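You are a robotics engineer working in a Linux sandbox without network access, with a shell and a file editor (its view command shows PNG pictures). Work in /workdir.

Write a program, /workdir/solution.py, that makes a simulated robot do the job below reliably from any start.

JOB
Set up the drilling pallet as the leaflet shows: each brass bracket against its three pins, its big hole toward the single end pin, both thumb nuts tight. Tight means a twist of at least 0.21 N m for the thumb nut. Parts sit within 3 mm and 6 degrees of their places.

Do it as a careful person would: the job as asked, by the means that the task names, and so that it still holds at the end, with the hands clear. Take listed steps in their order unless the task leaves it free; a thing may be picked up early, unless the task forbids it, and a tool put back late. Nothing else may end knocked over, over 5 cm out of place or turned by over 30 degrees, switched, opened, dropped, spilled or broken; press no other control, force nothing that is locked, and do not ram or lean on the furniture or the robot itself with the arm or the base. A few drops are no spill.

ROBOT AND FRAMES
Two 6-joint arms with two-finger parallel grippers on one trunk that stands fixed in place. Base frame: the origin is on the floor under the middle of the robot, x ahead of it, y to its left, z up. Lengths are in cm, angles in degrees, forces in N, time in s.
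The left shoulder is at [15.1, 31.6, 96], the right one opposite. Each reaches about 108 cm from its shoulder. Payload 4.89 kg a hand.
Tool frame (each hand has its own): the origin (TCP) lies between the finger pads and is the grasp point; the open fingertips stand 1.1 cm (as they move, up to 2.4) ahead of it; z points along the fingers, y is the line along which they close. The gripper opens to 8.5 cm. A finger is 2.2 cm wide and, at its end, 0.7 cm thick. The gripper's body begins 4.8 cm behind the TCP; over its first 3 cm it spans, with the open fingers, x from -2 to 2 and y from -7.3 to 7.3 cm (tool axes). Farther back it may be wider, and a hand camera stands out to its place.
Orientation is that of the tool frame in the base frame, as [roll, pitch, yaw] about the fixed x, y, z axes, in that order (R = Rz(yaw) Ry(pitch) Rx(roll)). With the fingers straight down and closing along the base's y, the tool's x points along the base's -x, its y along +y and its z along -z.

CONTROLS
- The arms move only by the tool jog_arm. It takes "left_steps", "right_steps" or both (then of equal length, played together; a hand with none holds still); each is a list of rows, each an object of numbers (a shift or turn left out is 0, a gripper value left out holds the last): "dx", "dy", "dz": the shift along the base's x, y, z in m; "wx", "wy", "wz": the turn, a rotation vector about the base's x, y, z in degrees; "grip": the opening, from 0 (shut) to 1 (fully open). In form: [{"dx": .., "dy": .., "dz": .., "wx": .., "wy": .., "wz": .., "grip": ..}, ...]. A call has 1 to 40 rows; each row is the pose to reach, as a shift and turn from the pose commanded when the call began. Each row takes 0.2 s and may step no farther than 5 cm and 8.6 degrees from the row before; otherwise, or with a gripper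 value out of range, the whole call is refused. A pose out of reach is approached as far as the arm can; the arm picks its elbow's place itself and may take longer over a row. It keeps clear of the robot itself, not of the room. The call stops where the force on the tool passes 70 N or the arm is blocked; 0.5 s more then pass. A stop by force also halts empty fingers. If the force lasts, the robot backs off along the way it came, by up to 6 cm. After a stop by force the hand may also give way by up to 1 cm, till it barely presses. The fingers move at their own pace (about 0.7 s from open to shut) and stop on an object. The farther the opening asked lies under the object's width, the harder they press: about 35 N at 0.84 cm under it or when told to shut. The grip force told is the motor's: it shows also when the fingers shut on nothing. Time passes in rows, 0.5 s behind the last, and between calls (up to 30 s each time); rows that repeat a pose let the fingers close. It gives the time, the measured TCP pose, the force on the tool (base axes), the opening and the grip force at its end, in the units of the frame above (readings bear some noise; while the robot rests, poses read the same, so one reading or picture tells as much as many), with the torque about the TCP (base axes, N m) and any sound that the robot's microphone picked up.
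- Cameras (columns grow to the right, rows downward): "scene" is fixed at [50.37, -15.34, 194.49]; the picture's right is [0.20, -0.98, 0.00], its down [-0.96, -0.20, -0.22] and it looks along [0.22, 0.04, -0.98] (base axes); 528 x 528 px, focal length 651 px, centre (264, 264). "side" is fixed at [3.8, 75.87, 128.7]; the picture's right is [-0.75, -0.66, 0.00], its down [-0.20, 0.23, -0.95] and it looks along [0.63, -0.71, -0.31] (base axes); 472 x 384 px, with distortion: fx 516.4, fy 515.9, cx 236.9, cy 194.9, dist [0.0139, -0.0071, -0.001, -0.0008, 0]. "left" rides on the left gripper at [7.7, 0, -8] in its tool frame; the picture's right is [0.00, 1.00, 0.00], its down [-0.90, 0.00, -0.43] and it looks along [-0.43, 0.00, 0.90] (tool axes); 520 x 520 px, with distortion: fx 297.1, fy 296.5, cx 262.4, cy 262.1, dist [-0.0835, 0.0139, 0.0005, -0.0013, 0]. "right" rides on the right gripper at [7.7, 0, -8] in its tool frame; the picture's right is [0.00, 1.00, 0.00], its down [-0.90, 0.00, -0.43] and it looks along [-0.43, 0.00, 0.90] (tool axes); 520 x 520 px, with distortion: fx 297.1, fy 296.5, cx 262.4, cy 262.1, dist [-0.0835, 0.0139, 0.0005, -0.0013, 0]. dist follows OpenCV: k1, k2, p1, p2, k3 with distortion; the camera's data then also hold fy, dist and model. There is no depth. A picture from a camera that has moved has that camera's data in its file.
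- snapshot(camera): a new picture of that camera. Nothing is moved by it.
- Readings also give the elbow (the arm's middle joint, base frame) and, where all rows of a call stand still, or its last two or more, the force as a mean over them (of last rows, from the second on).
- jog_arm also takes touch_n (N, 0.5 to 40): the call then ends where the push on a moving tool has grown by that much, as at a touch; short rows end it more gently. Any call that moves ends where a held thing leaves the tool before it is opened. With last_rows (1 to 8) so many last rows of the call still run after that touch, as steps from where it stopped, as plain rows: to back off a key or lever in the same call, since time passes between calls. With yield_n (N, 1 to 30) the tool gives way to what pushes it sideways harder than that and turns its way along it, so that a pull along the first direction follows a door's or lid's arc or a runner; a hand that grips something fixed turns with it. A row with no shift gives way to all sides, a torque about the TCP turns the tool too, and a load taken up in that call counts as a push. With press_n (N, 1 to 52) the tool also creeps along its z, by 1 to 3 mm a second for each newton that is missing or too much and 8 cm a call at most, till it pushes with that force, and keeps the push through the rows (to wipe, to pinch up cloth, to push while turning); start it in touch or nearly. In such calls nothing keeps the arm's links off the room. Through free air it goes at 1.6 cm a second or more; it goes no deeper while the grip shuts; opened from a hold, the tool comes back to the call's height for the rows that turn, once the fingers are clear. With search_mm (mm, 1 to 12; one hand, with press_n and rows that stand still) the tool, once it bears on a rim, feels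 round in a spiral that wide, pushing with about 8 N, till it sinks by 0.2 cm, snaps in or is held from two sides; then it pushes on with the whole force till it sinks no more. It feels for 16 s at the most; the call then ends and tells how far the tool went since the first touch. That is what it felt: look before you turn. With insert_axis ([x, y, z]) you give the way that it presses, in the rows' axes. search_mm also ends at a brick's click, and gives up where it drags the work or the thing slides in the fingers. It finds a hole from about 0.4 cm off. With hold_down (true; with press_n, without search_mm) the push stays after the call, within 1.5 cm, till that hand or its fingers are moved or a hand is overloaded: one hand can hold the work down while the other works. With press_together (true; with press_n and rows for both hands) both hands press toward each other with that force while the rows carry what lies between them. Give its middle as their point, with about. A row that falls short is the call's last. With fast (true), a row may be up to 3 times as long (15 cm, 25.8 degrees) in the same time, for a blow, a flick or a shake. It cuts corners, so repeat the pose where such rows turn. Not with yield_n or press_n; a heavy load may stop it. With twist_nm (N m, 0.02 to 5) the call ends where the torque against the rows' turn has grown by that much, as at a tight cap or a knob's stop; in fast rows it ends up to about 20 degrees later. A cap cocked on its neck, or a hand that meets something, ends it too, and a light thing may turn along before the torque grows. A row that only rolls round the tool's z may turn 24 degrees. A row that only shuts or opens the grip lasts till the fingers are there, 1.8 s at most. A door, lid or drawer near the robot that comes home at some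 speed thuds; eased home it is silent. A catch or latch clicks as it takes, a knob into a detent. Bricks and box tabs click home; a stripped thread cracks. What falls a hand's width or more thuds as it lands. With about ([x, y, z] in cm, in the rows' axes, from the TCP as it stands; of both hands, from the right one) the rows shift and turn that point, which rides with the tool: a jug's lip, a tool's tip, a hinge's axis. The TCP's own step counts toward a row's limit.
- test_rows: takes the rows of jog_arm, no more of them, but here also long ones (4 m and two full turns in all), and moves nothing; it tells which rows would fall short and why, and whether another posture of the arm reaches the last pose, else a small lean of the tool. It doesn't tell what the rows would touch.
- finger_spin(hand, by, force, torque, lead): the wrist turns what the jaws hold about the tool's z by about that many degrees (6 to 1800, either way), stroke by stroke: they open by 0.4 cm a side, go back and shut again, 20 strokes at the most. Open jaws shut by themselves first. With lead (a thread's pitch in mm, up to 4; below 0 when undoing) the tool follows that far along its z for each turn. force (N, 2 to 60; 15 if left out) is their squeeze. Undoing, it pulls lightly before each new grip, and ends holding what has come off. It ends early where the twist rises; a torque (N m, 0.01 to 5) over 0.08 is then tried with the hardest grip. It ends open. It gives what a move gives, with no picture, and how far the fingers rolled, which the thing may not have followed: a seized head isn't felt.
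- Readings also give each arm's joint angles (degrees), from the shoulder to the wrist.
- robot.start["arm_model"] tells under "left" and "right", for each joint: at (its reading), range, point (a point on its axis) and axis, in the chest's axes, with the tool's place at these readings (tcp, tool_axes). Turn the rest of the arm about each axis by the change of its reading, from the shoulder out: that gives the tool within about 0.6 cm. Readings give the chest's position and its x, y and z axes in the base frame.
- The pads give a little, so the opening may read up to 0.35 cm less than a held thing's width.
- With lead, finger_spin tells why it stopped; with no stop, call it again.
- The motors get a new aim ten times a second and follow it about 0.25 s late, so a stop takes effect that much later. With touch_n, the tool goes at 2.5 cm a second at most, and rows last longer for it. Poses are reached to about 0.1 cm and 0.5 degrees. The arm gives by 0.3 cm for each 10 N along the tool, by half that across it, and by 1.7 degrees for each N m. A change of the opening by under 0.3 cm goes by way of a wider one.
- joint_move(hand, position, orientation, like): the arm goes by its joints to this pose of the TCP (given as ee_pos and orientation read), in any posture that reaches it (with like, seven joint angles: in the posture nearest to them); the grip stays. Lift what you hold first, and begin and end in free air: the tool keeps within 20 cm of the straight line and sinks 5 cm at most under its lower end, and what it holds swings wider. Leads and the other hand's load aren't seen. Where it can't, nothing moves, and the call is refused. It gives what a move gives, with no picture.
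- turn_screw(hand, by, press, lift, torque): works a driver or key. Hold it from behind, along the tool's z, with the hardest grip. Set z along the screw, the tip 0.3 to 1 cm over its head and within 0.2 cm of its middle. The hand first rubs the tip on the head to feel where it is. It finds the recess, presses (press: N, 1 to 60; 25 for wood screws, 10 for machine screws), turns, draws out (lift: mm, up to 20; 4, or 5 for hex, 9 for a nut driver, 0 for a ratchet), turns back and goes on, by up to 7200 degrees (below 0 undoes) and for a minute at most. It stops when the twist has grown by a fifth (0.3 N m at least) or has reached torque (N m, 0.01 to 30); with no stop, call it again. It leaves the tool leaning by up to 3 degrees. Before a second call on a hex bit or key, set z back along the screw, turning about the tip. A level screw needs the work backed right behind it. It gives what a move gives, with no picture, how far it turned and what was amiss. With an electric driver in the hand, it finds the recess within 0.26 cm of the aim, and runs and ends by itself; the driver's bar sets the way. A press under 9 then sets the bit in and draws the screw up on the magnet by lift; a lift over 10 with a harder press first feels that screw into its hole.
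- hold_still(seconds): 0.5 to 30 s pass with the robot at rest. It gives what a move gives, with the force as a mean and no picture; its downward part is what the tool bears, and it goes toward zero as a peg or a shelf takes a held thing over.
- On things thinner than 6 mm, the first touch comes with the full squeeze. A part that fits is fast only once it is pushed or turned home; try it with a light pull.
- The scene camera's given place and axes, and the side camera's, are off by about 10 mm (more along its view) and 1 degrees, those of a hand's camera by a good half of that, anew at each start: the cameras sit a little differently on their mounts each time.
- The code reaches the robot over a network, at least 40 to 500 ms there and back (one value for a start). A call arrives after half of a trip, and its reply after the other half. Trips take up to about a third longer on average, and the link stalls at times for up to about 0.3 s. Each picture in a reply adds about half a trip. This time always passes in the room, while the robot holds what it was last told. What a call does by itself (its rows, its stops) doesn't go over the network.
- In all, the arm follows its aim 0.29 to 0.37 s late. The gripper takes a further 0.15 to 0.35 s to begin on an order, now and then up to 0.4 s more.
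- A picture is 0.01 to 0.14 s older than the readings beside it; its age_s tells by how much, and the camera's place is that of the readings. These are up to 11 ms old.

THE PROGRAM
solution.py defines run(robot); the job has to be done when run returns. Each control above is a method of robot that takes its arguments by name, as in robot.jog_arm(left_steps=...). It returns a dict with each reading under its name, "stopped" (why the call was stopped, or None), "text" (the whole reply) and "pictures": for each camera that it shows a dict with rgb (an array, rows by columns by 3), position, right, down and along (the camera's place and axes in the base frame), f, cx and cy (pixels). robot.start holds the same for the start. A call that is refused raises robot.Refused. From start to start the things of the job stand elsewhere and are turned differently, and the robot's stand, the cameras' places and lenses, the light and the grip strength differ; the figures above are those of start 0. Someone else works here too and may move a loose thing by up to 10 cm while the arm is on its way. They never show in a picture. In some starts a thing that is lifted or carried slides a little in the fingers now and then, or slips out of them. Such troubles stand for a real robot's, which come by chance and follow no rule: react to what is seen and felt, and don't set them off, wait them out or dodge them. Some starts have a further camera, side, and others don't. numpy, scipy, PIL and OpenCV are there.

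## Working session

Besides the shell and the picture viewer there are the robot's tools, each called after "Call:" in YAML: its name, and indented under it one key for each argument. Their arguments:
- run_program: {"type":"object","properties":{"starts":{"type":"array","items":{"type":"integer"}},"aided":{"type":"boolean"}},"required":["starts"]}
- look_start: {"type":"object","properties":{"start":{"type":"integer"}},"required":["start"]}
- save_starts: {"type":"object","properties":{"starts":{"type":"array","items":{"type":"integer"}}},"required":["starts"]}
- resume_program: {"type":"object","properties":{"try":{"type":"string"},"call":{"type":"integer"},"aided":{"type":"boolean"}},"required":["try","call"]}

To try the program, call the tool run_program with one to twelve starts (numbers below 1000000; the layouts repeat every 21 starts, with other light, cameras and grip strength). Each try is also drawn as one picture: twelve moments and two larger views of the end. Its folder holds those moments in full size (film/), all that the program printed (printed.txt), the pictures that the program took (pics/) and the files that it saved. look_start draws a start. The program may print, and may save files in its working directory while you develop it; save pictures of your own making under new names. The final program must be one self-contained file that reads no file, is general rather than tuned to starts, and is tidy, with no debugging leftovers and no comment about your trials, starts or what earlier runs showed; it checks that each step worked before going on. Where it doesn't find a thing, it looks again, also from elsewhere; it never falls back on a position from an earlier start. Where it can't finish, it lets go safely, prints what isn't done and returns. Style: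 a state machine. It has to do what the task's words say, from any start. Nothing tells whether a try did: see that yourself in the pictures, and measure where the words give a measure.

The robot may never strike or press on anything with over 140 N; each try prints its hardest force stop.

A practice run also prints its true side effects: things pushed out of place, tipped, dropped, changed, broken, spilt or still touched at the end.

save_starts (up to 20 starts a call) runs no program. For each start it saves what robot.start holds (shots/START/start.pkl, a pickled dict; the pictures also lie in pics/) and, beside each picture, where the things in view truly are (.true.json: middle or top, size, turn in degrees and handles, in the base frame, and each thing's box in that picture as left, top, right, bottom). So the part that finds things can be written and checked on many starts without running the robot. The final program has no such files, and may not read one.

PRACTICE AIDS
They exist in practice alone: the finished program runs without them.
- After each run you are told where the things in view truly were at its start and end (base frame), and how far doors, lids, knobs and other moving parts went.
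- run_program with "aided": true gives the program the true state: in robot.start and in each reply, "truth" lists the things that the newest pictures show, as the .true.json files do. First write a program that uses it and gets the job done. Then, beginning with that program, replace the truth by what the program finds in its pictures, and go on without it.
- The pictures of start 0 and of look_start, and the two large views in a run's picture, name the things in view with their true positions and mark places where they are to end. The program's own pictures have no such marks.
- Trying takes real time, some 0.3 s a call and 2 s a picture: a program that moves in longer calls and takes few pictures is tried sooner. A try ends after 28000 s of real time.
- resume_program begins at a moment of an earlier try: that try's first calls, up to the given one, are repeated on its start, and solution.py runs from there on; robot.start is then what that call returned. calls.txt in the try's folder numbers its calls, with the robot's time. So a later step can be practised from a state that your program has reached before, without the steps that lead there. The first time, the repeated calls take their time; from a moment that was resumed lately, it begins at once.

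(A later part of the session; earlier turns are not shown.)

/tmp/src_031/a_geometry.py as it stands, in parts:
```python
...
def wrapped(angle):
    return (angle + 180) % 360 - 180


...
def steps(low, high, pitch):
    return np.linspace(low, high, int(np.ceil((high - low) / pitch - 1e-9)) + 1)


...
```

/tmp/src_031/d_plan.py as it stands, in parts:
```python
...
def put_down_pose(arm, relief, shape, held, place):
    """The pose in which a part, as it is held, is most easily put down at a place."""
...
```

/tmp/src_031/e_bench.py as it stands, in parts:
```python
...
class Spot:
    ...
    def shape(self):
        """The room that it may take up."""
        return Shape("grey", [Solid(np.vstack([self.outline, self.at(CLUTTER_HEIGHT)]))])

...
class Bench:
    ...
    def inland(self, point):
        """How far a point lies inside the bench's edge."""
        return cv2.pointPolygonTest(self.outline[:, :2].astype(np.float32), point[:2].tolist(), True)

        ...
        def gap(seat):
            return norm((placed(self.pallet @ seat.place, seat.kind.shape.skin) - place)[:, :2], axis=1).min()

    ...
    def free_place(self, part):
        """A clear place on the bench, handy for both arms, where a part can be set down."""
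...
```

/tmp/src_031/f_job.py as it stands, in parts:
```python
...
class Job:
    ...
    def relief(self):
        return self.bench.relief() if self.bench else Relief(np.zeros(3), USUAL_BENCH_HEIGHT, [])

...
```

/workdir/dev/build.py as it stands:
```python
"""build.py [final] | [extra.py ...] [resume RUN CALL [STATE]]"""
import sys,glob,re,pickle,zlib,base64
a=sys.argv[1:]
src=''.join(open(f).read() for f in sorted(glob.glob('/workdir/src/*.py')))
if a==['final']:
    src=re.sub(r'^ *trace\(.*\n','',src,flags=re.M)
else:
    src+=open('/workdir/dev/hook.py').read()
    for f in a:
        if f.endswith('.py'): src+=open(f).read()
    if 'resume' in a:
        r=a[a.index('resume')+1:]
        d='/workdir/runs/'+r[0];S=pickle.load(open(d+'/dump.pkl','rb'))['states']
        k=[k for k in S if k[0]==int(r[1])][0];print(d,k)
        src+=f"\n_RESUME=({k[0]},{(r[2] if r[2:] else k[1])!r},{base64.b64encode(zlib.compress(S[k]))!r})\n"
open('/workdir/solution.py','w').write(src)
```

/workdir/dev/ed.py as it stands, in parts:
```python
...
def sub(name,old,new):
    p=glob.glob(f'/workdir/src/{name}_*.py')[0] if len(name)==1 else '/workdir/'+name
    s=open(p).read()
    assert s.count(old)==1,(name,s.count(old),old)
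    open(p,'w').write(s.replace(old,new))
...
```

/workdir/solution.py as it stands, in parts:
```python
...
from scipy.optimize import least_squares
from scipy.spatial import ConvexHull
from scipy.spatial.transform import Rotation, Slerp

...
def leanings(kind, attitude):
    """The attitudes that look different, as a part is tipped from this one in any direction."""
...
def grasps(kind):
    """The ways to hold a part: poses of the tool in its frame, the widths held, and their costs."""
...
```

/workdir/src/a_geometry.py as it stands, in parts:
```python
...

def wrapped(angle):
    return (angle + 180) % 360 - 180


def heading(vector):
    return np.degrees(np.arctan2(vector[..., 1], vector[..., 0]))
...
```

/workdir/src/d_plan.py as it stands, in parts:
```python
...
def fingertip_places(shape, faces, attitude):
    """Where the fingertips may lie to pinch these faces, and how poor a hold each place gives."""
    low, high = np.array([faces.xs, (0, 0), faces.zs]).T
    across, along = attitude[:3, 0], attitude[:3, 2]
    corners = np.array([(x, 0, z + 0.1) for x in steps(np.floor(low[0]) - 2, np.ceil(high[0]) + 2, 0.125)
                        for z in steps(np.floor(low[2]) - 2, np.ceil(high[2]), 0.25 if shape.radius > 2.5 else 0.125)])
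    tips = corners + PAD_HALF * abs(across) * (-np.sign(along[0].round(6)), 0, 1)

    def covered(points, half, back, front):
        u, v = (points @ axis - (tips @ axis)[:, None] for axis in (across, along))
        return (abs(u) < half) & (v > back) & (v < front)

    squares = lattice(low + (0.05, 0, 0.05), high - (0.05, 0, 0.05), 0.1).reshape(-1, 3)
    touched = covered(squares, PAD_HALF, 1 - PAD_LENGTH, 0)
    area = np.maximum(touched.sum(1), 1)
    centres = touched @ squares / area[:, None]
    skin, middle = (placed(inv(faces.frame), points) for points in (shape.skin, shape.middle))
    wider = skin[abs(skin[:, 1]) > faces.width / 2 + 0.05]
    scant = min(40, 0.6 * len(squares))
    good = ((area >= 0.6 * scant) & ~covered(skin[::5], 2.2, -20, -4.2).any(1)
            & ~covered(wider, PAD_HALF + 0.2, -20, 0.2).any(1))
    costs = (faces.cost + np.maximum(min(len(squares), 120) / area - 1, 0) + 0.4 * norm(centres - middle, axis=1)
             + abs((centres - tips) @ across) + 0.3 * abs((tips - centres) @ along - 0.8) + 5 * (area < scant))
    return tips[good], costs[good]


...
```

```bash
cd /workdir && sed -n 1581,2106p solution.py
```

```text
USUAL_BENCH_HEIGHT = 75
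TIGHT, FIRM = 0.25, 0.36  # N m: the twist that a nut must take, and the most that it is given
MOST_TROUBLES = 8  # in a row, with no seat filled between them
MOST_SPINS = 6


class Job:
    """Each state is a method that does one step, checks it, and returns the next state."""

    def __init__(self, robot):
        self.robot = robot
        self.arms = [Arm(robot, "right"), Arm(robot, "left")]
        self.bench = self.scene_pose = None
        self.views = []
        self.part = self.seat = self.carry = None
        self.held = None  # the pose of the part in the tool's frame
        self.failed = []  # the poses of the tool in which a grasp did not work
        self.troubles = self.spins = 0

    # ---- helpers

    def relief(self):
        return self.bench.relief() if self.bench else Relief(np.zeros(3), USUAL_BENCH_HEIGHT, [])

    def park(self, arm):
        if norm((arm.pose - arm.home)[:3, 3]) > 1:
            arm.travel(arm.home, self.relief())

    def overviews(self):
        """Gives views of the whole bench one by one: by the scene camera, unless that has proved
        of no use, and then by each hand from high up."""
        for arm in self.arms:
            self.park(arm)
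        scene = View(self.robot.snapshot(camera="scene")["pictures"]["scene"])
        middle = scene.on_level(scene.centre, USUAL_BENCH_HEIGHT)[0]
        if self.scene_pose is not None:
            scene.pose = self.scene_pose
            yield scene
        for arm in self.arms:
            cost, pose = viewpoint(arm, self.relief(), middle, 54,
                                   lambda poses, toward: slant(toward) / 10 - 2 * poses[:, 0, 0])
            if cost < np.inf:
                arm.travel(pose, self.relief(), FULL_OPENING)
                view = arm.look()
                self.park(arm)
                yield view

    def use(self, arm):
        """Makes way for an arm to work."""
        for other in self.arms:
            if other is not arm:
                self.park(other)
        self.arm = arm
        if not arm.calibrated:
            self.calibrate(arm)

    def calibrate(self, arm):
        """Looks at the pallet's bushes from several sides, to learn how the hand's camera sits
        and where the pallet is."""
        bench, shots = self.bench, []
        relief, pallet = bench.relief(), bench.pallet

        def wish(poses, toward):
            if not shots:
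                return slant(toward) / 30
            gaps = [norm((poses - tool)[:, :3, :3] * (1, 0, 2.5), axis=(1, 2)) for _, tool, _ in shots]
            return -1.5 * np.min(gaps, axis=0) + ramp(slant(toward), 40, 55)

        for distance in (36, 26, 26, 26, 26):
            arm.travel(viewpoint(arm, relief, pallet[:3, 3], distance, wish)[1], relief, FULL_OPENING)
            view = arm.look()
            bushes = bush_pixels(view, pallet, 2.5 if shots else 7)
            if len(bushes) >= (1 if shots else 4):
                shots.append((view, arm.pose, bushes))
                arm.mount, pallet, _ = adjusted(shots, arm.mount, pallet)
        shots = [(view, tool, bush_pixels(view, pallet, 1) or bushes) for view, tool, bushes in shots]
        if len(shots) < 4:
            raise Trouble("the pallet's bushes are not to be seen")
        arm.mount, pallet, error = adjusted(shots, arm.mount, pallet)
        if error > 0.5:
            raise Trouble("the views of the pallet disagree")
        if any(other.calibrated for other in self.arms):
            arm.bias = (bench.pallet - pallet)[:3, 3]
        else:
            bench.pallet = pallet
        for view, tool, _ in shots:
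            view.pose = shift(*arm.bias) @ tool @ arm.mount
            self.views.append(view)
        arm.calibrated = True

    def look_at(self, place, distance, wish, without=None):
        """Takes a close view of a place with the hand that is best able to, if either is."""
        relief = self.bench.relief(without)
        choices = {arm: viewpoint(arm, relief, place, distance, wish) for arm in self.arms}
        arm = min(self.arms, key=lambda arm: choices[arm][0] + (arm is not self.arm))
        if np.isinf(choices[arm][0]):
            return []
        self.use(arm)
        arm.travel(choices[arm][1], self.bench.relief(), FULL_OPENING)
        self.views = self.views[-11:] + [arm.look()]
        return [self.views[-1].copy()]

    def look_again(self, place, views, distance=23, without=None):
        """Takes a view of a place from another side than the given views."""
        def wish(poses, toward):
            likeness = [toward @ unit(view.eye - place) for view in views]
            return abs(slant(toward) - 28) / 15 + 6 * np.max(likeness, axis=0) if views else slant(toward) / 15

        return self.look_at(place, distance, wish, without)

    def views_of(self, place, half):
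        """The nearest of the recent views that show a place and its surroundings."""
        points = place + lattice((-half, -half, -1), (half, half, 2), 3).reshape(-1, 3)
        good = [view for view in self.views if view.shows(view.project(points)).mean() > 0.9
                and slant(unit(view.eye - place)) < 55 and norm(view.eye - place) < 42]
        return [view.copy() for view in sorted(good, key=lambda view: norm(view.eye - place))[:3]]

    def views_round(self, area):
        """Close views of an area from above and from two sides."""
        views = [view.copy() for view in self.views if norm(placed(view.pose, 25 * Z) - area) < 3][:3]
        for _ in range(3 - len(views)):
            views += self.look_again(area, views, 25)
        return views

    def can_wait(self, part):
        """Whether a part may lie where it is until its turn: not if it has fallen on something,
        nor if the parts that go on the pallet before it would bar the way to it."""
        bench = self.bench
        if not (part.can_wait or part.racked) and lies_flat(part, bench.level):
            before = list(takewhile(lambda seat: seat.kind is not part.kind, bench.open_seats))
            now, later = (grasping_cost(self.arms, bench.relief(part, seats=seats), part.kind, part.pose)
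                          for seats in ([], before))
            part.can_wait = later <= now + SET_DOWN_COST
        return part.can_wait or part.racked

    def plan(self, part, seat):
        """Plans the next carry of a part toward a seat. Tells whether there is one."""
        bench = self.bench
        self.part, self.seat, self.spins = part, seat, 0
        self.carry = next_carry(self.arms, bench.relief(part), part.kind, part.pose,
                                seat and bench.pallet @ seat.place, bench.free_place(part), self.failed)
        return self.carry.arm is not None

    def holding(self):
        return self.held is not None and abs(self.arm.opening - self.carry.width) < 0.4

    def height(self):
        """How far the held part is above where it is to be left, unless it has slid."""
        return (self.arm.pose @ self.held - self.carry.end)[2, 3]

    def guided(self):
        """Whether the held part is stopped to both sides, as it is in a hole."""
        arm = self.arm
        middle = arm.pose
        stopped = all(arm.slide(way * middle[:3, 1], 0.08, touch_n=3) for way in (0.4, -0.6))
        arm.jog([middle] * 2)
        return stopped

    def seat_fit(self, seat, views, rises=(0,)):
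        """How a part is seen to lie in or near a seat, or at one of these heights over it."""
        pose = self.bench.pallet @ seat.place
        blockers = self.bench.around(pose[:3, 3], seat)
        return best_of(found_near(views, seat.kind.shape, shift(z=rise) @ pose, 0.3, blockers=blockers)
                       for rise in rises if views)

    def lift(self, height):
        """Raises the held part gently, and leaves it if it is stuck."""
        if self.arm.slide(height * Z, 0.4, touch_n=2 * TOUCH):
            stuck = self.holding()
            self.let_go()
            raise Trouble(f"the {self.part.kind.name} {'is stuck' if stuck else 'slipped'}")

    def let_go(self):
        self.arm.grip(self.arm.opening + OPEN_TO_LEAVE)
        self.held = None
        self.arm.slide(HOVER * Z)

    # ---- states: finding things

    def find_pallet(self):
        """Finds the pallet, and sets the cameras right by it."""
        self.scene_pose = told_pose(self.robot.start["pictures"]["scene"])
        for arm in self.arms:
            arm.calibrated, arm.bias = False, np.zeros(3)
        for number, view in enumerate(self.overviews()):
            fit = found_slab(view, PALLET, "white", USUAL_BENCH_HEIGHT + PALLET_HEIGHT)
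            bench = Bench(fit.pose)
            if fit.score > FAINT and bench.survey(view):
                self.bench = bench
                for arm in self.arms:
                    self.use(arm)
                view.pose = aligned(view, fit.pose, bench.pallet)
                self.scene_pose, bench.clutter = None if number else view.pose, []
                return self.take_stock if bench.survey(view) else self.survey
        raise Trouble("the pallet and the rack are not to be seen")

    def survey(self):
        self.views = []
        if not any(self.bench.survey(view) for view in self.overviews()):
            raise Trouble("the rack is not to be seen")
        return self.take_stock

    def take_stock(self):
        """Decides what has yet to be looked at before the next part can be moved."""
        bench = self.bench
        if not bench.rack_known:
            return self.read_rack
        if bench.missing() and bench.spots:
            return self.identify
        bench.clutter, bench.spots = bench.clutter + bench.spots, []
        if not bench.pallet_known:
            return self.inspect
        return self.search if bench.missing() and bench.searches else self.choose

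    def read_rack(self):
        bench = self.bench
        views = self.look_at(placed(bench.rack, RACK.middle), 25,
                             lambda poses, toward: abs(slant(toward) - 30) / 5 + 5 * abs(toward @ bench.rack[:3, 0]))
        if not views:
            raise Trouble("the rack is out of reach")
        bench.read_rack(views[0])
        return self.take_stock

    def identify(self):
        """Finds out what lies at one of the spots, from as many sides as that takes."""
        bench = self.bench
        spot = min(bench.spots, key=lambda spot: (-spot.looks, norm(spot.middle - bench.middle)))
        views = self.views_of(spot.middle, 3)
        tumbled = self.part is not None or spot.looks > 1
        kind, fit = bench.guess(spot, views if len(views) > tumbled else [], tumbled)
        sure = fit.score > (CERTAIN if tumbled else SURE)
        if sure and kind is BRACKETS:
            other = refined(views, BRACKET, fit.pose @ turn(180 * Z), SLIDING, bench.around(spot.middle))
            fit, other = sorted([fit, other], key=lambda way: -way.holes)
            sure = fit.holes > other.holes + 0.25
        if sure:
            bench.spots.remove(spot)
            bench.note(kind, fit.pose)
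        elif spot.looks == 3:
            bench.spots.remove(spot)
            bench.clutter.append(spot)
            bench.searches[0][0].insert(0, spot.middle)
        elif kind is BRACKETS and fit.score > CERTAIN:
            self.look_at(spot.middle, 22, lambda poses, toward: 6 * ramp(abs(toward @ fit.pose[:3, 1]), 0.65, 0), spot)
        else:
            self.look_again(spot.middle, views, 22 if views else 28, spot)
        spot.looks += 1
        return self.take_stock

    def inspect(self):
        """Looks whether a part has fallen into its seat, or a bracket has been knocked from its own."""
        bench = self.bench
        due = [seat for seat in bench.open_seats if seat.kind is bench.open_seats[0].kind]
        for station, seat in product(bench.stations, bench.seats):
            if norm(station - (bench.pallet @ seat.place)[:3, 3]) > AREA_HALF:
                continue
            if seat in due and seat.kind in bench.missing():
                views = self.views_round(station)
                fit = self.seat_fit(seat, views[1:], steps(0, NUTS.entry * (seat.kind is NUTS), 0.25))
                if fit.score > LIKELY:
                    bench.note(seat.kind, fit.pose)
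            elif seat.kind is BRACKETS and seat.filled:
                fit = self.seat_fit(seat, self.views_round(station))
                if fit.edges < POSSIBLE or not bench.sits(seat, fit.pose):
                    for upper in bench.fitted_near(station):
                        if upper.lies_on(seat):
                            bench.vacate(upper)
                    seat.filled = seat not in bench.fitted_near(station)
        bench.pallet_known = True
        return self.take_stock

    def search(self):
        """Searches some areas for a missing part, however it may lie."""
        bench, kind, best = self.bench, None, Fit(shift())
        areas, enough = bench.searches[0]
        for area in areas:
            views = self.views_round(area)
            for missing in bench.missing() if len(views) > 1 else []:
                fit = bench.stray(missing, area, views)
                if fit.score > best.score:
                    kind, best = missing, fit
            if best.score > PLAIN:
                break
        if best.score > enough:
            bench.note(kind, best.pose)
            bench.doubted.append(placed(best.pose, kind.shape.middle))
        else:
            bench.searches.pop(0)
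        return self.take_stock

    # ---- states: moving a part

    def choose(self):
        """Picks the next seat in the leaflet's order and a part for it. What cannot wait where it
        lies is first put in a free place."""
        bench = self.bench
        if not bench.open_seats:
            return self.finish
        urgent = sorted((part for part in bench.parts if not self.can_wait(part)), key=lambda part: -part.middle[2])
        if any(self.plan(part, None) for part in urgent):
            return self.approach
        for part in urgent:
            barring = bench.fitted_near(part.middle)
            if barring and grasping_cost(self.arms, bench.relief(part, *barring), part.kind, part.pose) < np.inf:
                bench.vacate(barring[-1])
                return self.choose
        kind = bench.open_seats[0].kind
        seats = sorted((seat for seat in bench.open_seats if seat.kind is kind),
                       key=lambda seat: (bench.pallet @ seat.place)[1, 3])
        parts = sorted((part for part in bench.parts if part.kind is kind),
                       key=lambda part: (not part.started, part.racked, part.middle[1]))
        if any(self.plan(part, part.started or seat) for part, seat in product(parts, seats)):
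            return self.approach
        self.troubles += 2
        bench.parts = [part for part in bench.parts if part not in urgent]
        raise Trouble(f"no {kind.name} can be {'grasped' if parts else 'found'}")

    def approach(self):
        """Goes over the part and looks where exactly it lies. For one that has tumbled, the views
        in which it was found count as well."""
        part, carry = self.part, self.carry
        just_seen = self.views_of(part.middle, 1) if self.troubles else []
        self.use(carry.arm)
        self.views = []
        self.arm.travel(shift(z=HOVER) @ carry.start @ carry.grasp, self.bench.relief(), carry.width + OPEN_TO_TAKE)
        self.bench.parts.remove(part)
        views = [self.arm.look()] + (just_seen if abs(part.pose[2, 2]) < 0.9 else [])
        fit = found_near(views, part.kind.shape, carry.start, 0.5, blockers=self.bench.around(part.middle))
        if fit.edges > LIKELY:
            carry.start = fit.pose
        elif not just_seen:
            raise Trouble(f"the {part.kind.name} is not where it was")
        return self.take

    def take(self):
        """Lines the fingers up just over the part, lowers them round it and shuts them. Round a
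        thin part they go down till they feel what it lies on."""
        arm, carry, kind = self.arm, self.carry, self.part.kind
        target = carry.start @ carry.grasp
        self.failed.append(target)
        fingers = placed(target, hand(carry.width, carry.width)[0].corners)
        depth = placed(carry.start, kind.shape.corners)[:, 2].max() - fingers[:, 2].min()
        for goal, sag in ((shift(z=depth + 0.4) @ target, 0.3), (target, 0.12)):
            if arm.sink(goal):
                break
            arm.settle(goal, slack=min(0.15, (FULL_OPENING - carry.width) / 5), sag=sag)
        if (arm.pose - target)[2, 3] > 0.3:
            raise Trouble(f"the fingers met something beside the {kind.name}")
        if depth < 0.4:
            arm.slide(-0.3 * Z, 0.04, touch_n=2)
        error = inv(target) @ arm.pose
        arm.grip(0)
        self.held = inv(carry.grasp @ shift(*error[:3, 3] * (1, 0, 1)) @ turn(turn_of(error) * Y))
        if not self.holding():
            raise Trouble(f"the fingers missed the {kind.name}")
        if self.part.started:
            return self.tighten
        if not lies_flat(self.part, self.bench.level):
            self.lift(1.5)
        self.failed.pop()
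        return self.bring

    def bring(self):
        """Carries the part over its place."""
        arm, carry, kind = self.arm, self.carry, self.part.kind
        relief, target = self.bench.relief(), carry.end @ inv(self.held)
        room = relief.hand_room(target[None], carry.width, carry.width, 1.5)[0]
        over = shift(z=CARRY_HEIGHT + max(kind.entry * carry.seats, -room)) @ target
        arm.travel(over, relief, load=placed(self.held, kind.shape.skin[::3]))
        if not self.holding():
            raise Trouble(f"the {kind.name} slipped")
        return self.insert if carry.seats else self.set_down

    def set_down(self):
        """Leaves the part on the bench and looks how it lies."""
        arm, carry, kind = self.arm, self.carry, self.part.kind
        arm.sink(shift(z=-0.6) @ carry.end @ inv(self.held))
        self.let_go()
        self.views = [arm.look()]
        fit = found_near(self.views, kind.shape, carry.end, 0.5, blockers=self.bench.around(carry.end[:3, 3]))
        if self.seat is None or fit.score < SURE:
            return self.survey
        self.bench.note(kind, fit.pose)
        return self.choose

    def insert(self):
        """Lowers the part into its seat, feeling for the way in where it catches. A part that has
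        slid in the fingers comes to rest with the hand that much higher."""
        arm, carry, kind = self.arm, self.carry, self.part.kind
        aside = shift(-0.2, -0.2) if kind is BRACKETS else shift()
        over = shift(z=kind.entry + 0.3) @ carry.end @ aside @ inv(self.held)
        if arm.sink(over):
            over[2, 3] = arm.pose[2, 3] + 0.4
            arm.jog([over] * 2)
        arm.settle(over, self.held[:3, 3], 0.07)
        arm.slide(-(self.height() + 0.6) * Z, 0.3, touch_n=TOUCH)
        if not self.holding():
            raise Trouble(f"the {kind.name} slipped")
        if kind is NUTS:
            return self.tighten
        if kind is BRACKETS:
            return self.push_home
        if self.height() > max(0.5, kind.entry - 0.9):
            arm.jog([arm.pose] * 3, search_mm=4, **PRESS_DOWN)
        if self.height() > 0.5 and kind in (BLOCKS, STRAPS):
            arm.jog([arm.pose @ self.held @ turn(angle * Z) @ inv(self.held)
                     for angle in 4 * np.sin(np.radians(range(0, 361, 15)))], **PRESS_DOWN)
            arm.slide(-(self.height() + 0.3) * Z, 0.3, touch_n=3)
        if self.holding() and (self.height() < 0.6 or kind in (PINS, POSTS) and self.guided()):
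            return self.release
        raise Trouble(f"the {kind.name} does not go in")

    def push_home(self):
        """Eases the bracket off its block, moves it against the two side pins and then against the
        end pin, and sets it down there."""
        arm = self.arm
        arm.slide(0.2 * Z)
        for axis in (1, 0):
            stopped = arm.slide(0.8 * self.carry.end[:3, axis], 0.06, touch_n=4)
            if not stopped:
                raise Trouble("the bracket does not meet its pins")
        arm.slide(-0.7 * Z, 0.15, touch_n=TOUCH)
        return self.release

    def tighten(self):
        """Runs the nut down by some turns. Once it is tight it gets a firmer twist, and if the
        fingers slide round it in that, it must prove tight again."""
        arm = self.arm
        self.spins += 1
        arm.jog([arm.pose] * 3, press_n=5)
        self.seat.slack = not (arm.spin(900, TIGHT) and (arm.spin(180, FIRM) or arm.spin(90, TIGHT)))
        if not self.seat.slack or self.spins == MOST_SPINS:
            return self.gauge_nut
        arm.settle(shift(z=np.clip(self.height(), 0.25, NUTS.entry)) @ self.carry.end @ self.carry.grasp, slack=0.1)
        arm.grip(0)
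        if not self.holding():
            raise Trouble("the thumb nut has come off")
        return self.tighten

    def gauge_nut(self):
        """Feels with the fingertips whether the nut is down on its washer."""
        arm, opening = self.arm, 0.5
        arm.slide(3 * Z)
        arm.grip(opening)
        top = placed(self.carry.end, NUT.corners[:, 2].max() * Z)
        arm.sink(shift(*(top - 0.8 * Z)) @ attitude_of(arm.pose) @ shift(z=-tip_ahead(opening)))
        proud = placed(arm.pose, hand(opening, opening)[0].corners)[:, 2].min() - top[2]
        if proud < -0.45:
            raise Trouble("the thumb nut has come off")
        return self.release if proud < 0.25 else self.unscrew

    def unscrew(self):
        """Takes a nut that binds or will not run down off its stud again."""
        arm = self.arm
        arm.slide(Z)
        arm.grip(self.carry.width + 1.5)
        arm.sink(shift(z=0.4) @ self.carry.end @ self.carry.grasp)
        for _ in range(2):
            if not self.holding():
                arm.spin(-1800, 2 * FIRM)
        raise Trouble("the thumb nut does not run down")

    def release(self):
        """Lets go, backs off and looks whether the part lies in its seat."""
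        seat = self.seat
        self.let_go()
        views = [self.arm.look()]
        fit = self.seat_fit(seat, views)
        if fit.score < SURE or not self.bench.sits(seat, fit.pose):
            fit = self.seat_fit(seat, views + self.look_again(fit.pose[:3, 3], views))
        if fit.score < LIKELY or not self.bench.sits(seat, fit.pose):
            raise Trouble(f"the {seat.kind.name} is not in its place")
        seat.filled, self.troubles, self.failed, self.bench.doubted = True, 0, [], []
        return self.choose

    # ---- states: after a trouble, and the end

    def recover(self):
        """Frees the hand, and has the bench looked over anew."""
        arm, bench = self.arm, self.bench
        self.troubles += 1
        if self.troubles > MOST_TROUBLES:
            return self.finish if self.troubles < MOST_TROUBLES + 3 else self.report
        if not all(each.calibrated for each in self.arms):
            return self.find_pallet
        bench.pallet_known = False
        bench.rack_known &= not {PINS, WASHERS} & set(bench.missing())
        if not self.holding():
            self.let_go()
            return self.survey
        self.lift(3)
        self.seat, self.carry.seats = None, False
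        self.carry.end = put_down_pose(arm, bench.relief(), self.part.kind.shape, self.held, bench.free_place(self.part))
        return self.bring

    def finish(self):
        if self.holding():
            self.arm.sink(shift(z=self.bench.level - self.arm.pose[2, 3]) @ self.arm.pose)
        if self.held is not None:
            self.let_go()
        for arm in self.arms:
            self.park(arm)
        return self.report

    def report(self):
        if self.bench is None:
            print("Not done: the pallet was not found.")
        elif self.bench.open_seats:
            print("Not done:", ", ".join(seat.kind.name for seat in self.bench.open_seats))
        elif any(seat.slack for seat in self.bench.seats):
            print("Not done: a thumb nut is down on its washer, but was not felt to be tight.")
        else:
            print("Done: the pallet is set up and both thumb nuts are tight.")


def run(robot):
    job = Job(robot)
    state = job.find_pallet
    while state:
        try:
            state = state()
        except (Trouble, robot.Refused) as trouble:
            print(f"Trouble: {trouble}")
            state = job.recover
```

```bash
cd /workdir && (python3 -m pyflakes solution.py 2>&1 | head); awk 'length>115 {print NR": "length": "$0}' solution.py; grep -n "trace\|open(\|imwrite\|pickle\|truth" solution.py; cat dev/ed.py; python3 - <<'E'
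import ast,re,collections
s=open('/workdir/solution.py').read()
t=ast.parse(s)
names=collections.Counter(re.findall(r'\b\w+\b',s))
for n in ast.walk(t):
    if isinstance(n,(ast.FunctionDef,ast.ClassDef)) and names[n.name]<2: print('unused def',n.name)
    if isinstance(n,ast.Name) and isinstance(n.ctx,ast.Store) and names[n.id]<2: print('unused',n.id,n.lineno)
    if isinstance(n,ast.Attribute) and isinstance(n.ctx,ast.Store) and names[n.attr]<2: print('unused attr',n.attr,n.lineno)
for f in ast.walk(t):
    if isinstance(f,ast.FunctionDef):
        st={n.id for n in ast.walk(f) if isinstance(n,ast.Name) and isinstance(n.ctx,ast.Store)}|{a.arg for a in f.args.args}
        ld={n.id for n in ast.walk(f) if isinstance(n,ast.Name) and isinstance(n.ctx,ast.Load)}
        if st-ld-{'_','self'}: print(f.name,f.lineno,st-ld-{'_','self'})
E
grep -n "trace(" src/*.py | wc -l
```

```text
python3.13: No module named pyflakes
697: 125:     tips = [(0, 0)] + [(tip, way) for tip, pitch in ((12, 60), (24, 30), (38, 30), (52, 30)) for way in range(0, 360, pitch)]
800: 116:     return Shape("black", fingers, pitch=0.45), Shape("black", knuckles, pitch=0.8), Shape("black", body, pitch=2.2)
1045: 119:                         for z in steps(np.floor(low[2]) - 2, np.ceil(high[2]), 0.25 if shape.radius > 2.5 else 0.125)])
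1098: 116:             costs[fit] = arm.strain(tools, relief, HOVER) + (leans / 30) ** 2 + leans / 100 + 8 * abs(rises[fit, 1])
1174: 116:         return [access(lying_at(kind.shape, stance, place)) for rest in rests for stance in stances(kind, rest, 30)]
1210: 118:     leans = [shift()] + [turn(lean * turn(way * Z)[:3, 0]) for lean in range(10, 51, 10) for way in range(0, 360, 20)]
1356: 118:                 if sum(seat.kind is kind for seat in self.open_seats) > sum(part.kind is kind for part in self.parts)]
1388: 122:         near = [seat for seat in self.seats if seat.filled and np.sign(seat.place[0, 3]) not in clamped and gap(seat) < 3]
1450: 120:         grid = [place for place in sorted(grid, key=lambda place: norm(place - self.middle)) if self.inland(place) > -4]
1477: 116:             spot.large = length > 19 or norm(spot.middle - self.middle) > 47 or cluttered[tuple(blob.T[::-1])].any()
1491: 118:                 found += [(kind, searched(views, kind.shape, stances(kind, rest, 10), middles, SLIDING, blockers)[0])]
1800: 117:                              lambda poses, toward: abs(slant(toward) - 30) / 5 + 5 * abs(toward @ bench.rack[:3, 0]))
1826: 119:             self.look_at(spot.middle, 22, lambda poses, toward: 6 * ramp(abs(toward @ fit.pose[:3, 1]), 0.65, 0), spot)
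1881: 116:         urgent = sorted((part for part in bench.parts if not self.can_wait(part)), key=lambda part: -part.middle[2])
1907: 116:         self.arm.travel(shift(z=HOVER) @ carry.start @ carry.grasp, self.bench.relief(), carry.width + OPEN_TO_TAKE)
2016: 116:         arm.settle(shift(z=np.clip(self.height(), 0.25, NUTS.entry)) @ self.carry.end @ self.carry.grasp, slack=0.1)
2075: 121:         self.carry.end = put_down_pose(arm, bench.relief(), self.part.kind.shape, self.held, bench.free_place(self.part))
import glob
def sub(name,old,new):
    p=glob.glob(f'/workdir/src/{name}_*.py')[0] if len(name)==1 else '/workdir/'+name
    s=open(p).read()
    assert s.count(old)==1,(name,s.count(old),old)
    open(p,'w').write(s.replace(old,new))
def between(name,a,b,new):
    """replace from the start of a up to (not including) b"""
    p=glob.glob(f'/workdir/src/{name}_*.py')[0] if len(name)==1 else '/workdir/'+name
    s=open(p).read()
    assert s.count(a)==1,(name,s.count(a),a)
    i=s.index(a);j=s.index(b,i+1) if b else len(s)
    open(p,'w').write(s[:i]+new+s[j:])
unused def wrapped
edges 105 {'eye'}
wish 1687 {'poses'}
18
```

```bash
cd /workdir && cp -r src /tmp/src_032 && cd dev && python3 - <<'E'
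from ed import *
sub('a','''def wrapped(angle):
    return (angle + 180) % 360 - 180


''','')
sub('b','''    tips = [(0, 0)] + [(tip, way) for tip, pitch in ((12, 60), (24, 30), (38, 30), (52, 30)) for way in range(0, 360, pitch)]
''','''    tips = [(0, 0)] + [(tip, way) for tip, pitch in ((12, 60), (24, 30), (38, 30), (52, 30))
                       for way in range(0, 360, pitch)]
''')
sub('d','''    corners = np.array([(x, 0, z + 0.1) for x in steps(np.floor(low[0]) - 2, np.ceil(high[0]) + 2, 0.125)
                        for z in steps(np.floor(low[2]) - 2, np.ceil(high[2]), 0.25 if shape.radius > 2.5 else 0.125)])
''','''    pitch = 0.25 if shape.radius > 2.5 else 0.125
    corners = np.array([(x, 0, z + 0.1) for x in steps(np.floor(low[0]) - 2, np.ceil(high[0]) + 2, 0.125)
                        for z in steps(np.floor(low[2]) - 2, np.ceil(high[2]), pitch)])
''')
sub('e','''        near = [seat for seat in self.seats if seat.filled and np.sign(seat.place[0, 3]) not in clamped and gap(seat) < 3]
''','''        near = [seat for seat in self.seats
                if seat.filled and np.sign(seat.place[0, 3]) not in clamped and gap(seat) < 3]
''')
sub('e','''        grid = [place for place in sorted(grid, key=lambda place: norm(place - self.middle)) if self.inland(place) > -4]
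''','''        grid = sorted((place for place in grid if self.inland(place) > -4), key=lambda at: norm(at - self.middle))
''')
sub('f','''        self.carry.end = put_down_pose(arm, bench.relief(), self.part.kind.shape, self.held, bench.free_place(self.part))
''','''        place = bench.free_place(self.part)
        self.carry.end = put_down_pose(arm, bench.relief(), self.part.kind.shape, self.held, place)
''')
E
cd ..; grep -n "trace(" src/*.py; grep -n "def run" -A 14 src/f_job.py; cat dev/hook.py; grep -n "wrapped" dev/*.py | head
```

```text
src/e_bench.py:195:            trace("socket", kind.name, fit)
src/f_job.py:83:        trace("calibrated", arm.side, [len(s[2]) for s in shots], error, pallet)
src/f_job.py:146:        trace("CARRY", part.kind, self.carry.cost, part.pose, *([self.carry.arm.side, self.carry.seats, self.carry.width, self.carry.end, "tool", self.carry.start @ self.carry.grasp, self.carry.end @ self.carry.grasp] if self.carry.arm else []))
src/f_job.py:241:        trace("spot", spot.middle, len(views), kind, fit)
src/f_job.py:266:                trace("inspected", seat.kind, fit, apart(seat.kind.shape, fit.pose, bench.pallet @ seat.place))
src/f_job.py:271:                trace("inspected", seat.kind, fit, apart(seat.kind.shape, fit.pose, bench.pallet @ seat.place))
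src/f_job.py:288:                trace("stray", area, missing, fit, placed(fit.pose, missing.shape.middle))
src/f_job.py:338:        trace("aim", fit, apart(part.kind.shape, fit.pose, carry.start))
src/f_job.py:391:        trace("set down", fit, apart(kind.shape, fit.pose, carry.end))
src/f_job.py:407:        trace("over", (arm.pose @ self.held - carry.end)[:3, 3])
src/f_job.py:409:        trace("in", (arm.pose @ self.held - carry.end)[:3, 3])
src/f_job.py:418:            trace("SEARCHED", (arm.pose @ self.held - carry.end)[:3, 3])
src/f_job.py:423:            trace("WIGGLED", (arm.pose @ self.held - carry.end)[:3, 3])
src/f_job.py:435:            trace("pushed", (inv(self.carry.end) @ self.arm.pose @ self.held)[:3, 3])
src/f_job.py:439:        trace("pushed", (inv(self.carry.end) @ self.arm.pose @ self.held)[:3, 3])
src/f_job.py:449:        trace("spun", self.height(), self.seat.slack)
src/f_job.py:466:        trace("gauged", proud)
src/f_job.py:490:        trace("left", fit, apart(seat.kind.shape, fit.pose, self.bench.pallet @ seat.place))
537:def run(robot):
538-    job = Job(robot)
539-    state = job.find_pallet
540-    while state:
541-        try:
542-            state = state()
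543-        except (Trouble, robot.Refused) as trouble:
544-            print(f"Trouble: {trouble}")
545-            state = job.recover


# ======== development hook (not part of the final program)
import pickle as _pk, time as _time, zlib as _zl, base64 as _b64, io as _io, traceback as _tb, weakref as _wr, resource as _rs
cv2.setNumThreads(1)
np.set_printoptions(suppress=True, linewidth=200, precision=2)
_LOG = open("log.txt", "w"); _G = dict(n=0, t=0, truth=None, views=[], job=None)
def _fmt(a):
    if isinstance(a, Fit): return f"<{_fmt(a.pose)} e{a.edges:.2f} h{a.holes:.2f} c{a.colour:.2f} v{a.seen:.2f} S{a.score:.2f}>"
    if isinstance(a, np.ndarray) and a.shape == (4, 4): return f"({a[0,3]:.2f},{a[1,3]:.2f},{a[2,3]:.2f} y{heading(a[:3,0]):.1f} t{slant(a[:3,2]):.1f})"
    if isinstance(a, (float, np.floating)): return f"{a:.2f}"
    if isinstance(a, Kind): return a.name
    if isinstance(a, (list, tuple)): return "[" + " ".join(map(_fmt, a)) + "]"
    return str(a)
def trace(*a):
    print(f"{_G['n']:3d} {_G['t']:.0f}s", *map(_fmt, a), file=_LOG, flush=True)
class _P(_pk.Pickler):
    def persistent_id(s, o):
        if isinstance(o, _Spy): return "robot"
        if isinstance(o, View) or isinstance(o, np.ndarray) and o.size > 100000: return "_NONE"
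        if isinstance(o, (Kind, Shape)):
            for k, v in globals().items():
                if v is o: return k
        if isinstance(o, type) and globals().get(o.__name__) is o: return o.__name__
class _U(_pk.Unpickler):
    def persistent_load(s, k): return _G["robot"] if k == "robot" else globals()[k]
class _Spy:
    def __init__(s, r): s._r = r; s.start = r.start; s.Refused = r.Refused
    def __getattr__(s, name):
        def call(**kw):
            r = getattr(s._r, name)(**kw); _G["n"] += 1; _G["t"] = r.get("time", _G["t"])
            if "truth" in r: _G["truth"] = r["truth"]
            if name == "snapshot": trace("  .snap", kw["camera"])
            else:
                side = kw.get("hand") or ("left" if "left_steps" in kw else "right")
                trace("  ." + name[:4], side[0], len(kw.get(side + "_steps", ())), {k: v for k, v in kw.items() if "steps" not in k} or "", r[side + "_ee_pos"], "F", r[side + "_wrist_force"], "T", r[side + "_ft_torque"], "o", r[side + "_opening"], r["stopped"] or "", {k: v for k, v in r.items() if not k.startswith(("left", "right", "chest", "text", "truth", "time", "stopped", "pictures"))} or "")
            return r
        return call
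_look = Arm.look
def _look2(self):
    v = _look(self); _G["views"].append(dict(n=_G["n"], side=self.side, pose=v.pose, tool=self.pose, opening=self.opening, truth=_G["truth"], view=_wr.ref(v))); return v
def _poses():
    for v in _G["views"]:
        if v["view"](): v["pose"] = v["view"]().pose
def _dump():
    _pk.dump(dict(views=[{k: x for k, x in v.items() if k != "view"} for v in _G["views"]], states=_STATES), open("dump.pkl", "wb"))
Arm.look = _look2
def _state(job):
    d = dict(job.__dict__); d["views"] = []
    for k, v in d.items():
        if isinstance(v, (View, Relief)) or callable(v) and k != "robot": d[k] = None
    f = _io.BytesIO(); _P(f).dump(d); return f.getvalue()
_STATES = {}; _NONE = None
def _wrap(name):
    f = getattr(Job, name)
    def g(self):
        _G["job"] = self; _STATES[_G["n"], name] = _state(self); t = _time.process_time()
        trace("==", name); _poses()
        if _G["t"] + _time.process_time() > _G.get("cap", 2300): print("DEV CAP"); return None
        if name == "choose": _dump()
        try: return f(self)
        except Trouble as e: trace("!! TROUBLE", e); raise
        finally:
            if _time.process_time() - t > 5: trace("   cpu", _time.process_time() - t)
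    g.__name__ = name
    setattr(Job, name, g)
_names = list(Job.__dict__)
for _n in _names[_names.index("find_pallet"):]:
    if callable(Job.__dict__[_n]) and Job.__dict__[_n].__code__.co_argcount == 1: _wrap(_n)
_run = run; _RESUME = None
def run(robot):
    robot = _G["robot"] = _Spy(robot)
    if _RESUME:
        _G["n"], name, blob = _RESUME
        robot.start = dict(robot.start, pictures={s: dict(position=[0, 0, 0], right=X, down=Y, along=Z) for s in ("left", "right")})
        robot.start.setdefault("arm_model", {s: dict(point=[[0, 0, 0]]) for s in ("left", "right")})
        def first(self):
            self.__dict__.update(_U(_io.BytesIO(_zl.decompress(_b64.b64decode(blob)))).load())
            for a in self.arms: a.reply = robot.start
            _G["job"] = self
            return getattr(self, name)
        Job.find_pallet = first
    try: _run(robot)
    except Exception: trace(_tb.format_exc()); raise
    finally:
        _STATES[_G["n"], "end"] = _state(_G["job"])
        _dump()
        print("calls", _G["n"], "time", _G["t"], "cpu", round(_time.process_time()), "MB", _rs.getrusage(0).ru_maxrss // 1024)
```

```bash
cd /workdir/dev && python3 - <<'E'
from ed import *
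sub('a','from scipy.spatial import ConvexHull\n','from scipy.spatial import ConvexHull, QhullError\n')
sub('f','MOST_SPINS = 6\n','''MOST_SPINS, MOST_CARRIES = 6, 100
UNUSABLE_PICTURE = ValueError, IndexError, QhullError, cv2.error  # raised where one shows too little
''')
sub('f','self.troubles = self.spins = 0','self.troubles = self.spins = self.carries = 0')
sub('f','''        if not bench.open_seats:
            return self.finish
''','''        if not bench.open_seats or self.carries >= MOST_CARRIES:
            return self.finish
''')
sub('f','''        part, carry = self.part, self.carry
        just_seen =''','''        part, carry = self.part, self.carry
        self.carries += 1
        just_seen =''')
sub('f','except (Trouble, robot.Refused) as trouble','except (Trouble, robot.Refused, *UNUSABLE_PICTURE) as trouble')
E
cd .. && python3 dev/build.py final && python3 -c "
import solution as s
print(len(s.grasps(s.PINS)[0]), len(s.leanings(s.NUTS, s.UPRIGHT)), s.UNUSABLE_PICTURE)" && diff -r /tmp/src_032 src; tail -12 solution.py; rm -rf __pycache__; df -h /workdir | tail -1; free -m
```

```text
20223 43 (<class 'ValueError'>, <class 'IndexError'>, <class 'scipy.spatial._qhull.QhullError'>, <class 'cv2.error'>)
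diff -r /tmp/src_032/a_geometry.py src/a_geometry.py
17c17
< from scipy.spatial import ConvexHull
---
> from scipy.spatial import ConvexHull, QhullError
47,50d46
< 
< 
< def wrapped(angle):
<     return (angle + 180) % 360 - 180
diff -r /tmp/src_032/b_vision.py src/b_vision.py
393c393,394
<     tips = [(0, 0)] + [(tip, way) for tip, pitch in ((12, 60), (24, 30), (38, 30), (52, 30)) for way in range(0, 360, pitch)]
---
>     tips = [(0, 0)] + [(tip, way) for tip, pitch in ((12, 60), (24, 30), (38, 30), (52, 30))
>                        for way in range(0, 360, pitch)]
diff -r /tmp/src_032/d_plan.py src/d_plan.py
12a13
>     pitch = 0.25 if shape.radius > 2.5 else 0.125
14c15
<                         for z in steps(np.floor(low[2]) - 2, np.ceil(high[2]), 0.25 if shape.radius > 2.5 else 0.125)])
---
>                         for z in steps(np.floor(low[2]) - 2, np.ceil(high[2]), pitch)])
diff -r /tmp/src_032/e_bench.py src/e_bench.py
160c160,161
<         near = [seat for seat in self.seats if seat.filled and np.sign(seat.place[0, 3]) not in clamped and gap(seat) < 3]
---
>         near = [seat for seat in self.seats
>                 if seat.filled and np.sign(seat.place[0, 3]) not in clamped and gap(seat) < 3]
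223c224
<         grid = [place for place in sorted(grid, key=lambda place: norm(place - self.middle)) if self.inland(place) > -4]
---
>         grid = sorted((place for place in grid if self.inland(place) > -4), key=lambda at: norm(at - self.middle))
diff -r /tmp/src_032/f_job.py src/f_job.py
6c6,7
< MOST_SPINS = 6
---
> MOST_SPINS, MOST_CARRIES = 6, 100
> UNUSABLE_PICTURE = ValueError, IndexError, QhullError, cv2.error  # raised where one shows too little
21c22
<         self.troubles = self.spins = 0
---
>         self.troubles = self.spins = self.carries = 0
306c307
<         if not bench.open_seats:
---
>         if not bench.open_seats or self.carries >= MOST_CARRIES:
330a332
>         self.carries += 1
513c515,516
<         self.carry.end = put_down_pose(arm, bench.relief(), self.part.kind.shape, self.held, bench.free_place(self.part))
---
>         place = bench.free_place(self.part)
>         self.carry.end = put_down_pose(arm, bench.relief(), self.part.kind.shape, self.held, place)
542c545
<         except (Trouble, robot.Refused) as trouble:
---
>         except (Trouble, robot.Refused, *UNUSABLE_PICTURE) as trouble:
            print("Done: the pallet is set up and both thumb nuts are tight.")


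def run(robot):
    job = Job(robot)
    state = job.find_pallet
    while state:
        try:
            state = state()
        except (Trouble, robot.Refused, *UNUSABLE_PICTURE) as trouble:
            print(f"Trouble: {trouble}")
            state = job.recover
/dev/vda        252G  4.7G   77G   6% /
               total        used        free      shared  buff/cache   available
Mem:            3984         399        3427          13         397        3585
Swap:              0           0           0
```

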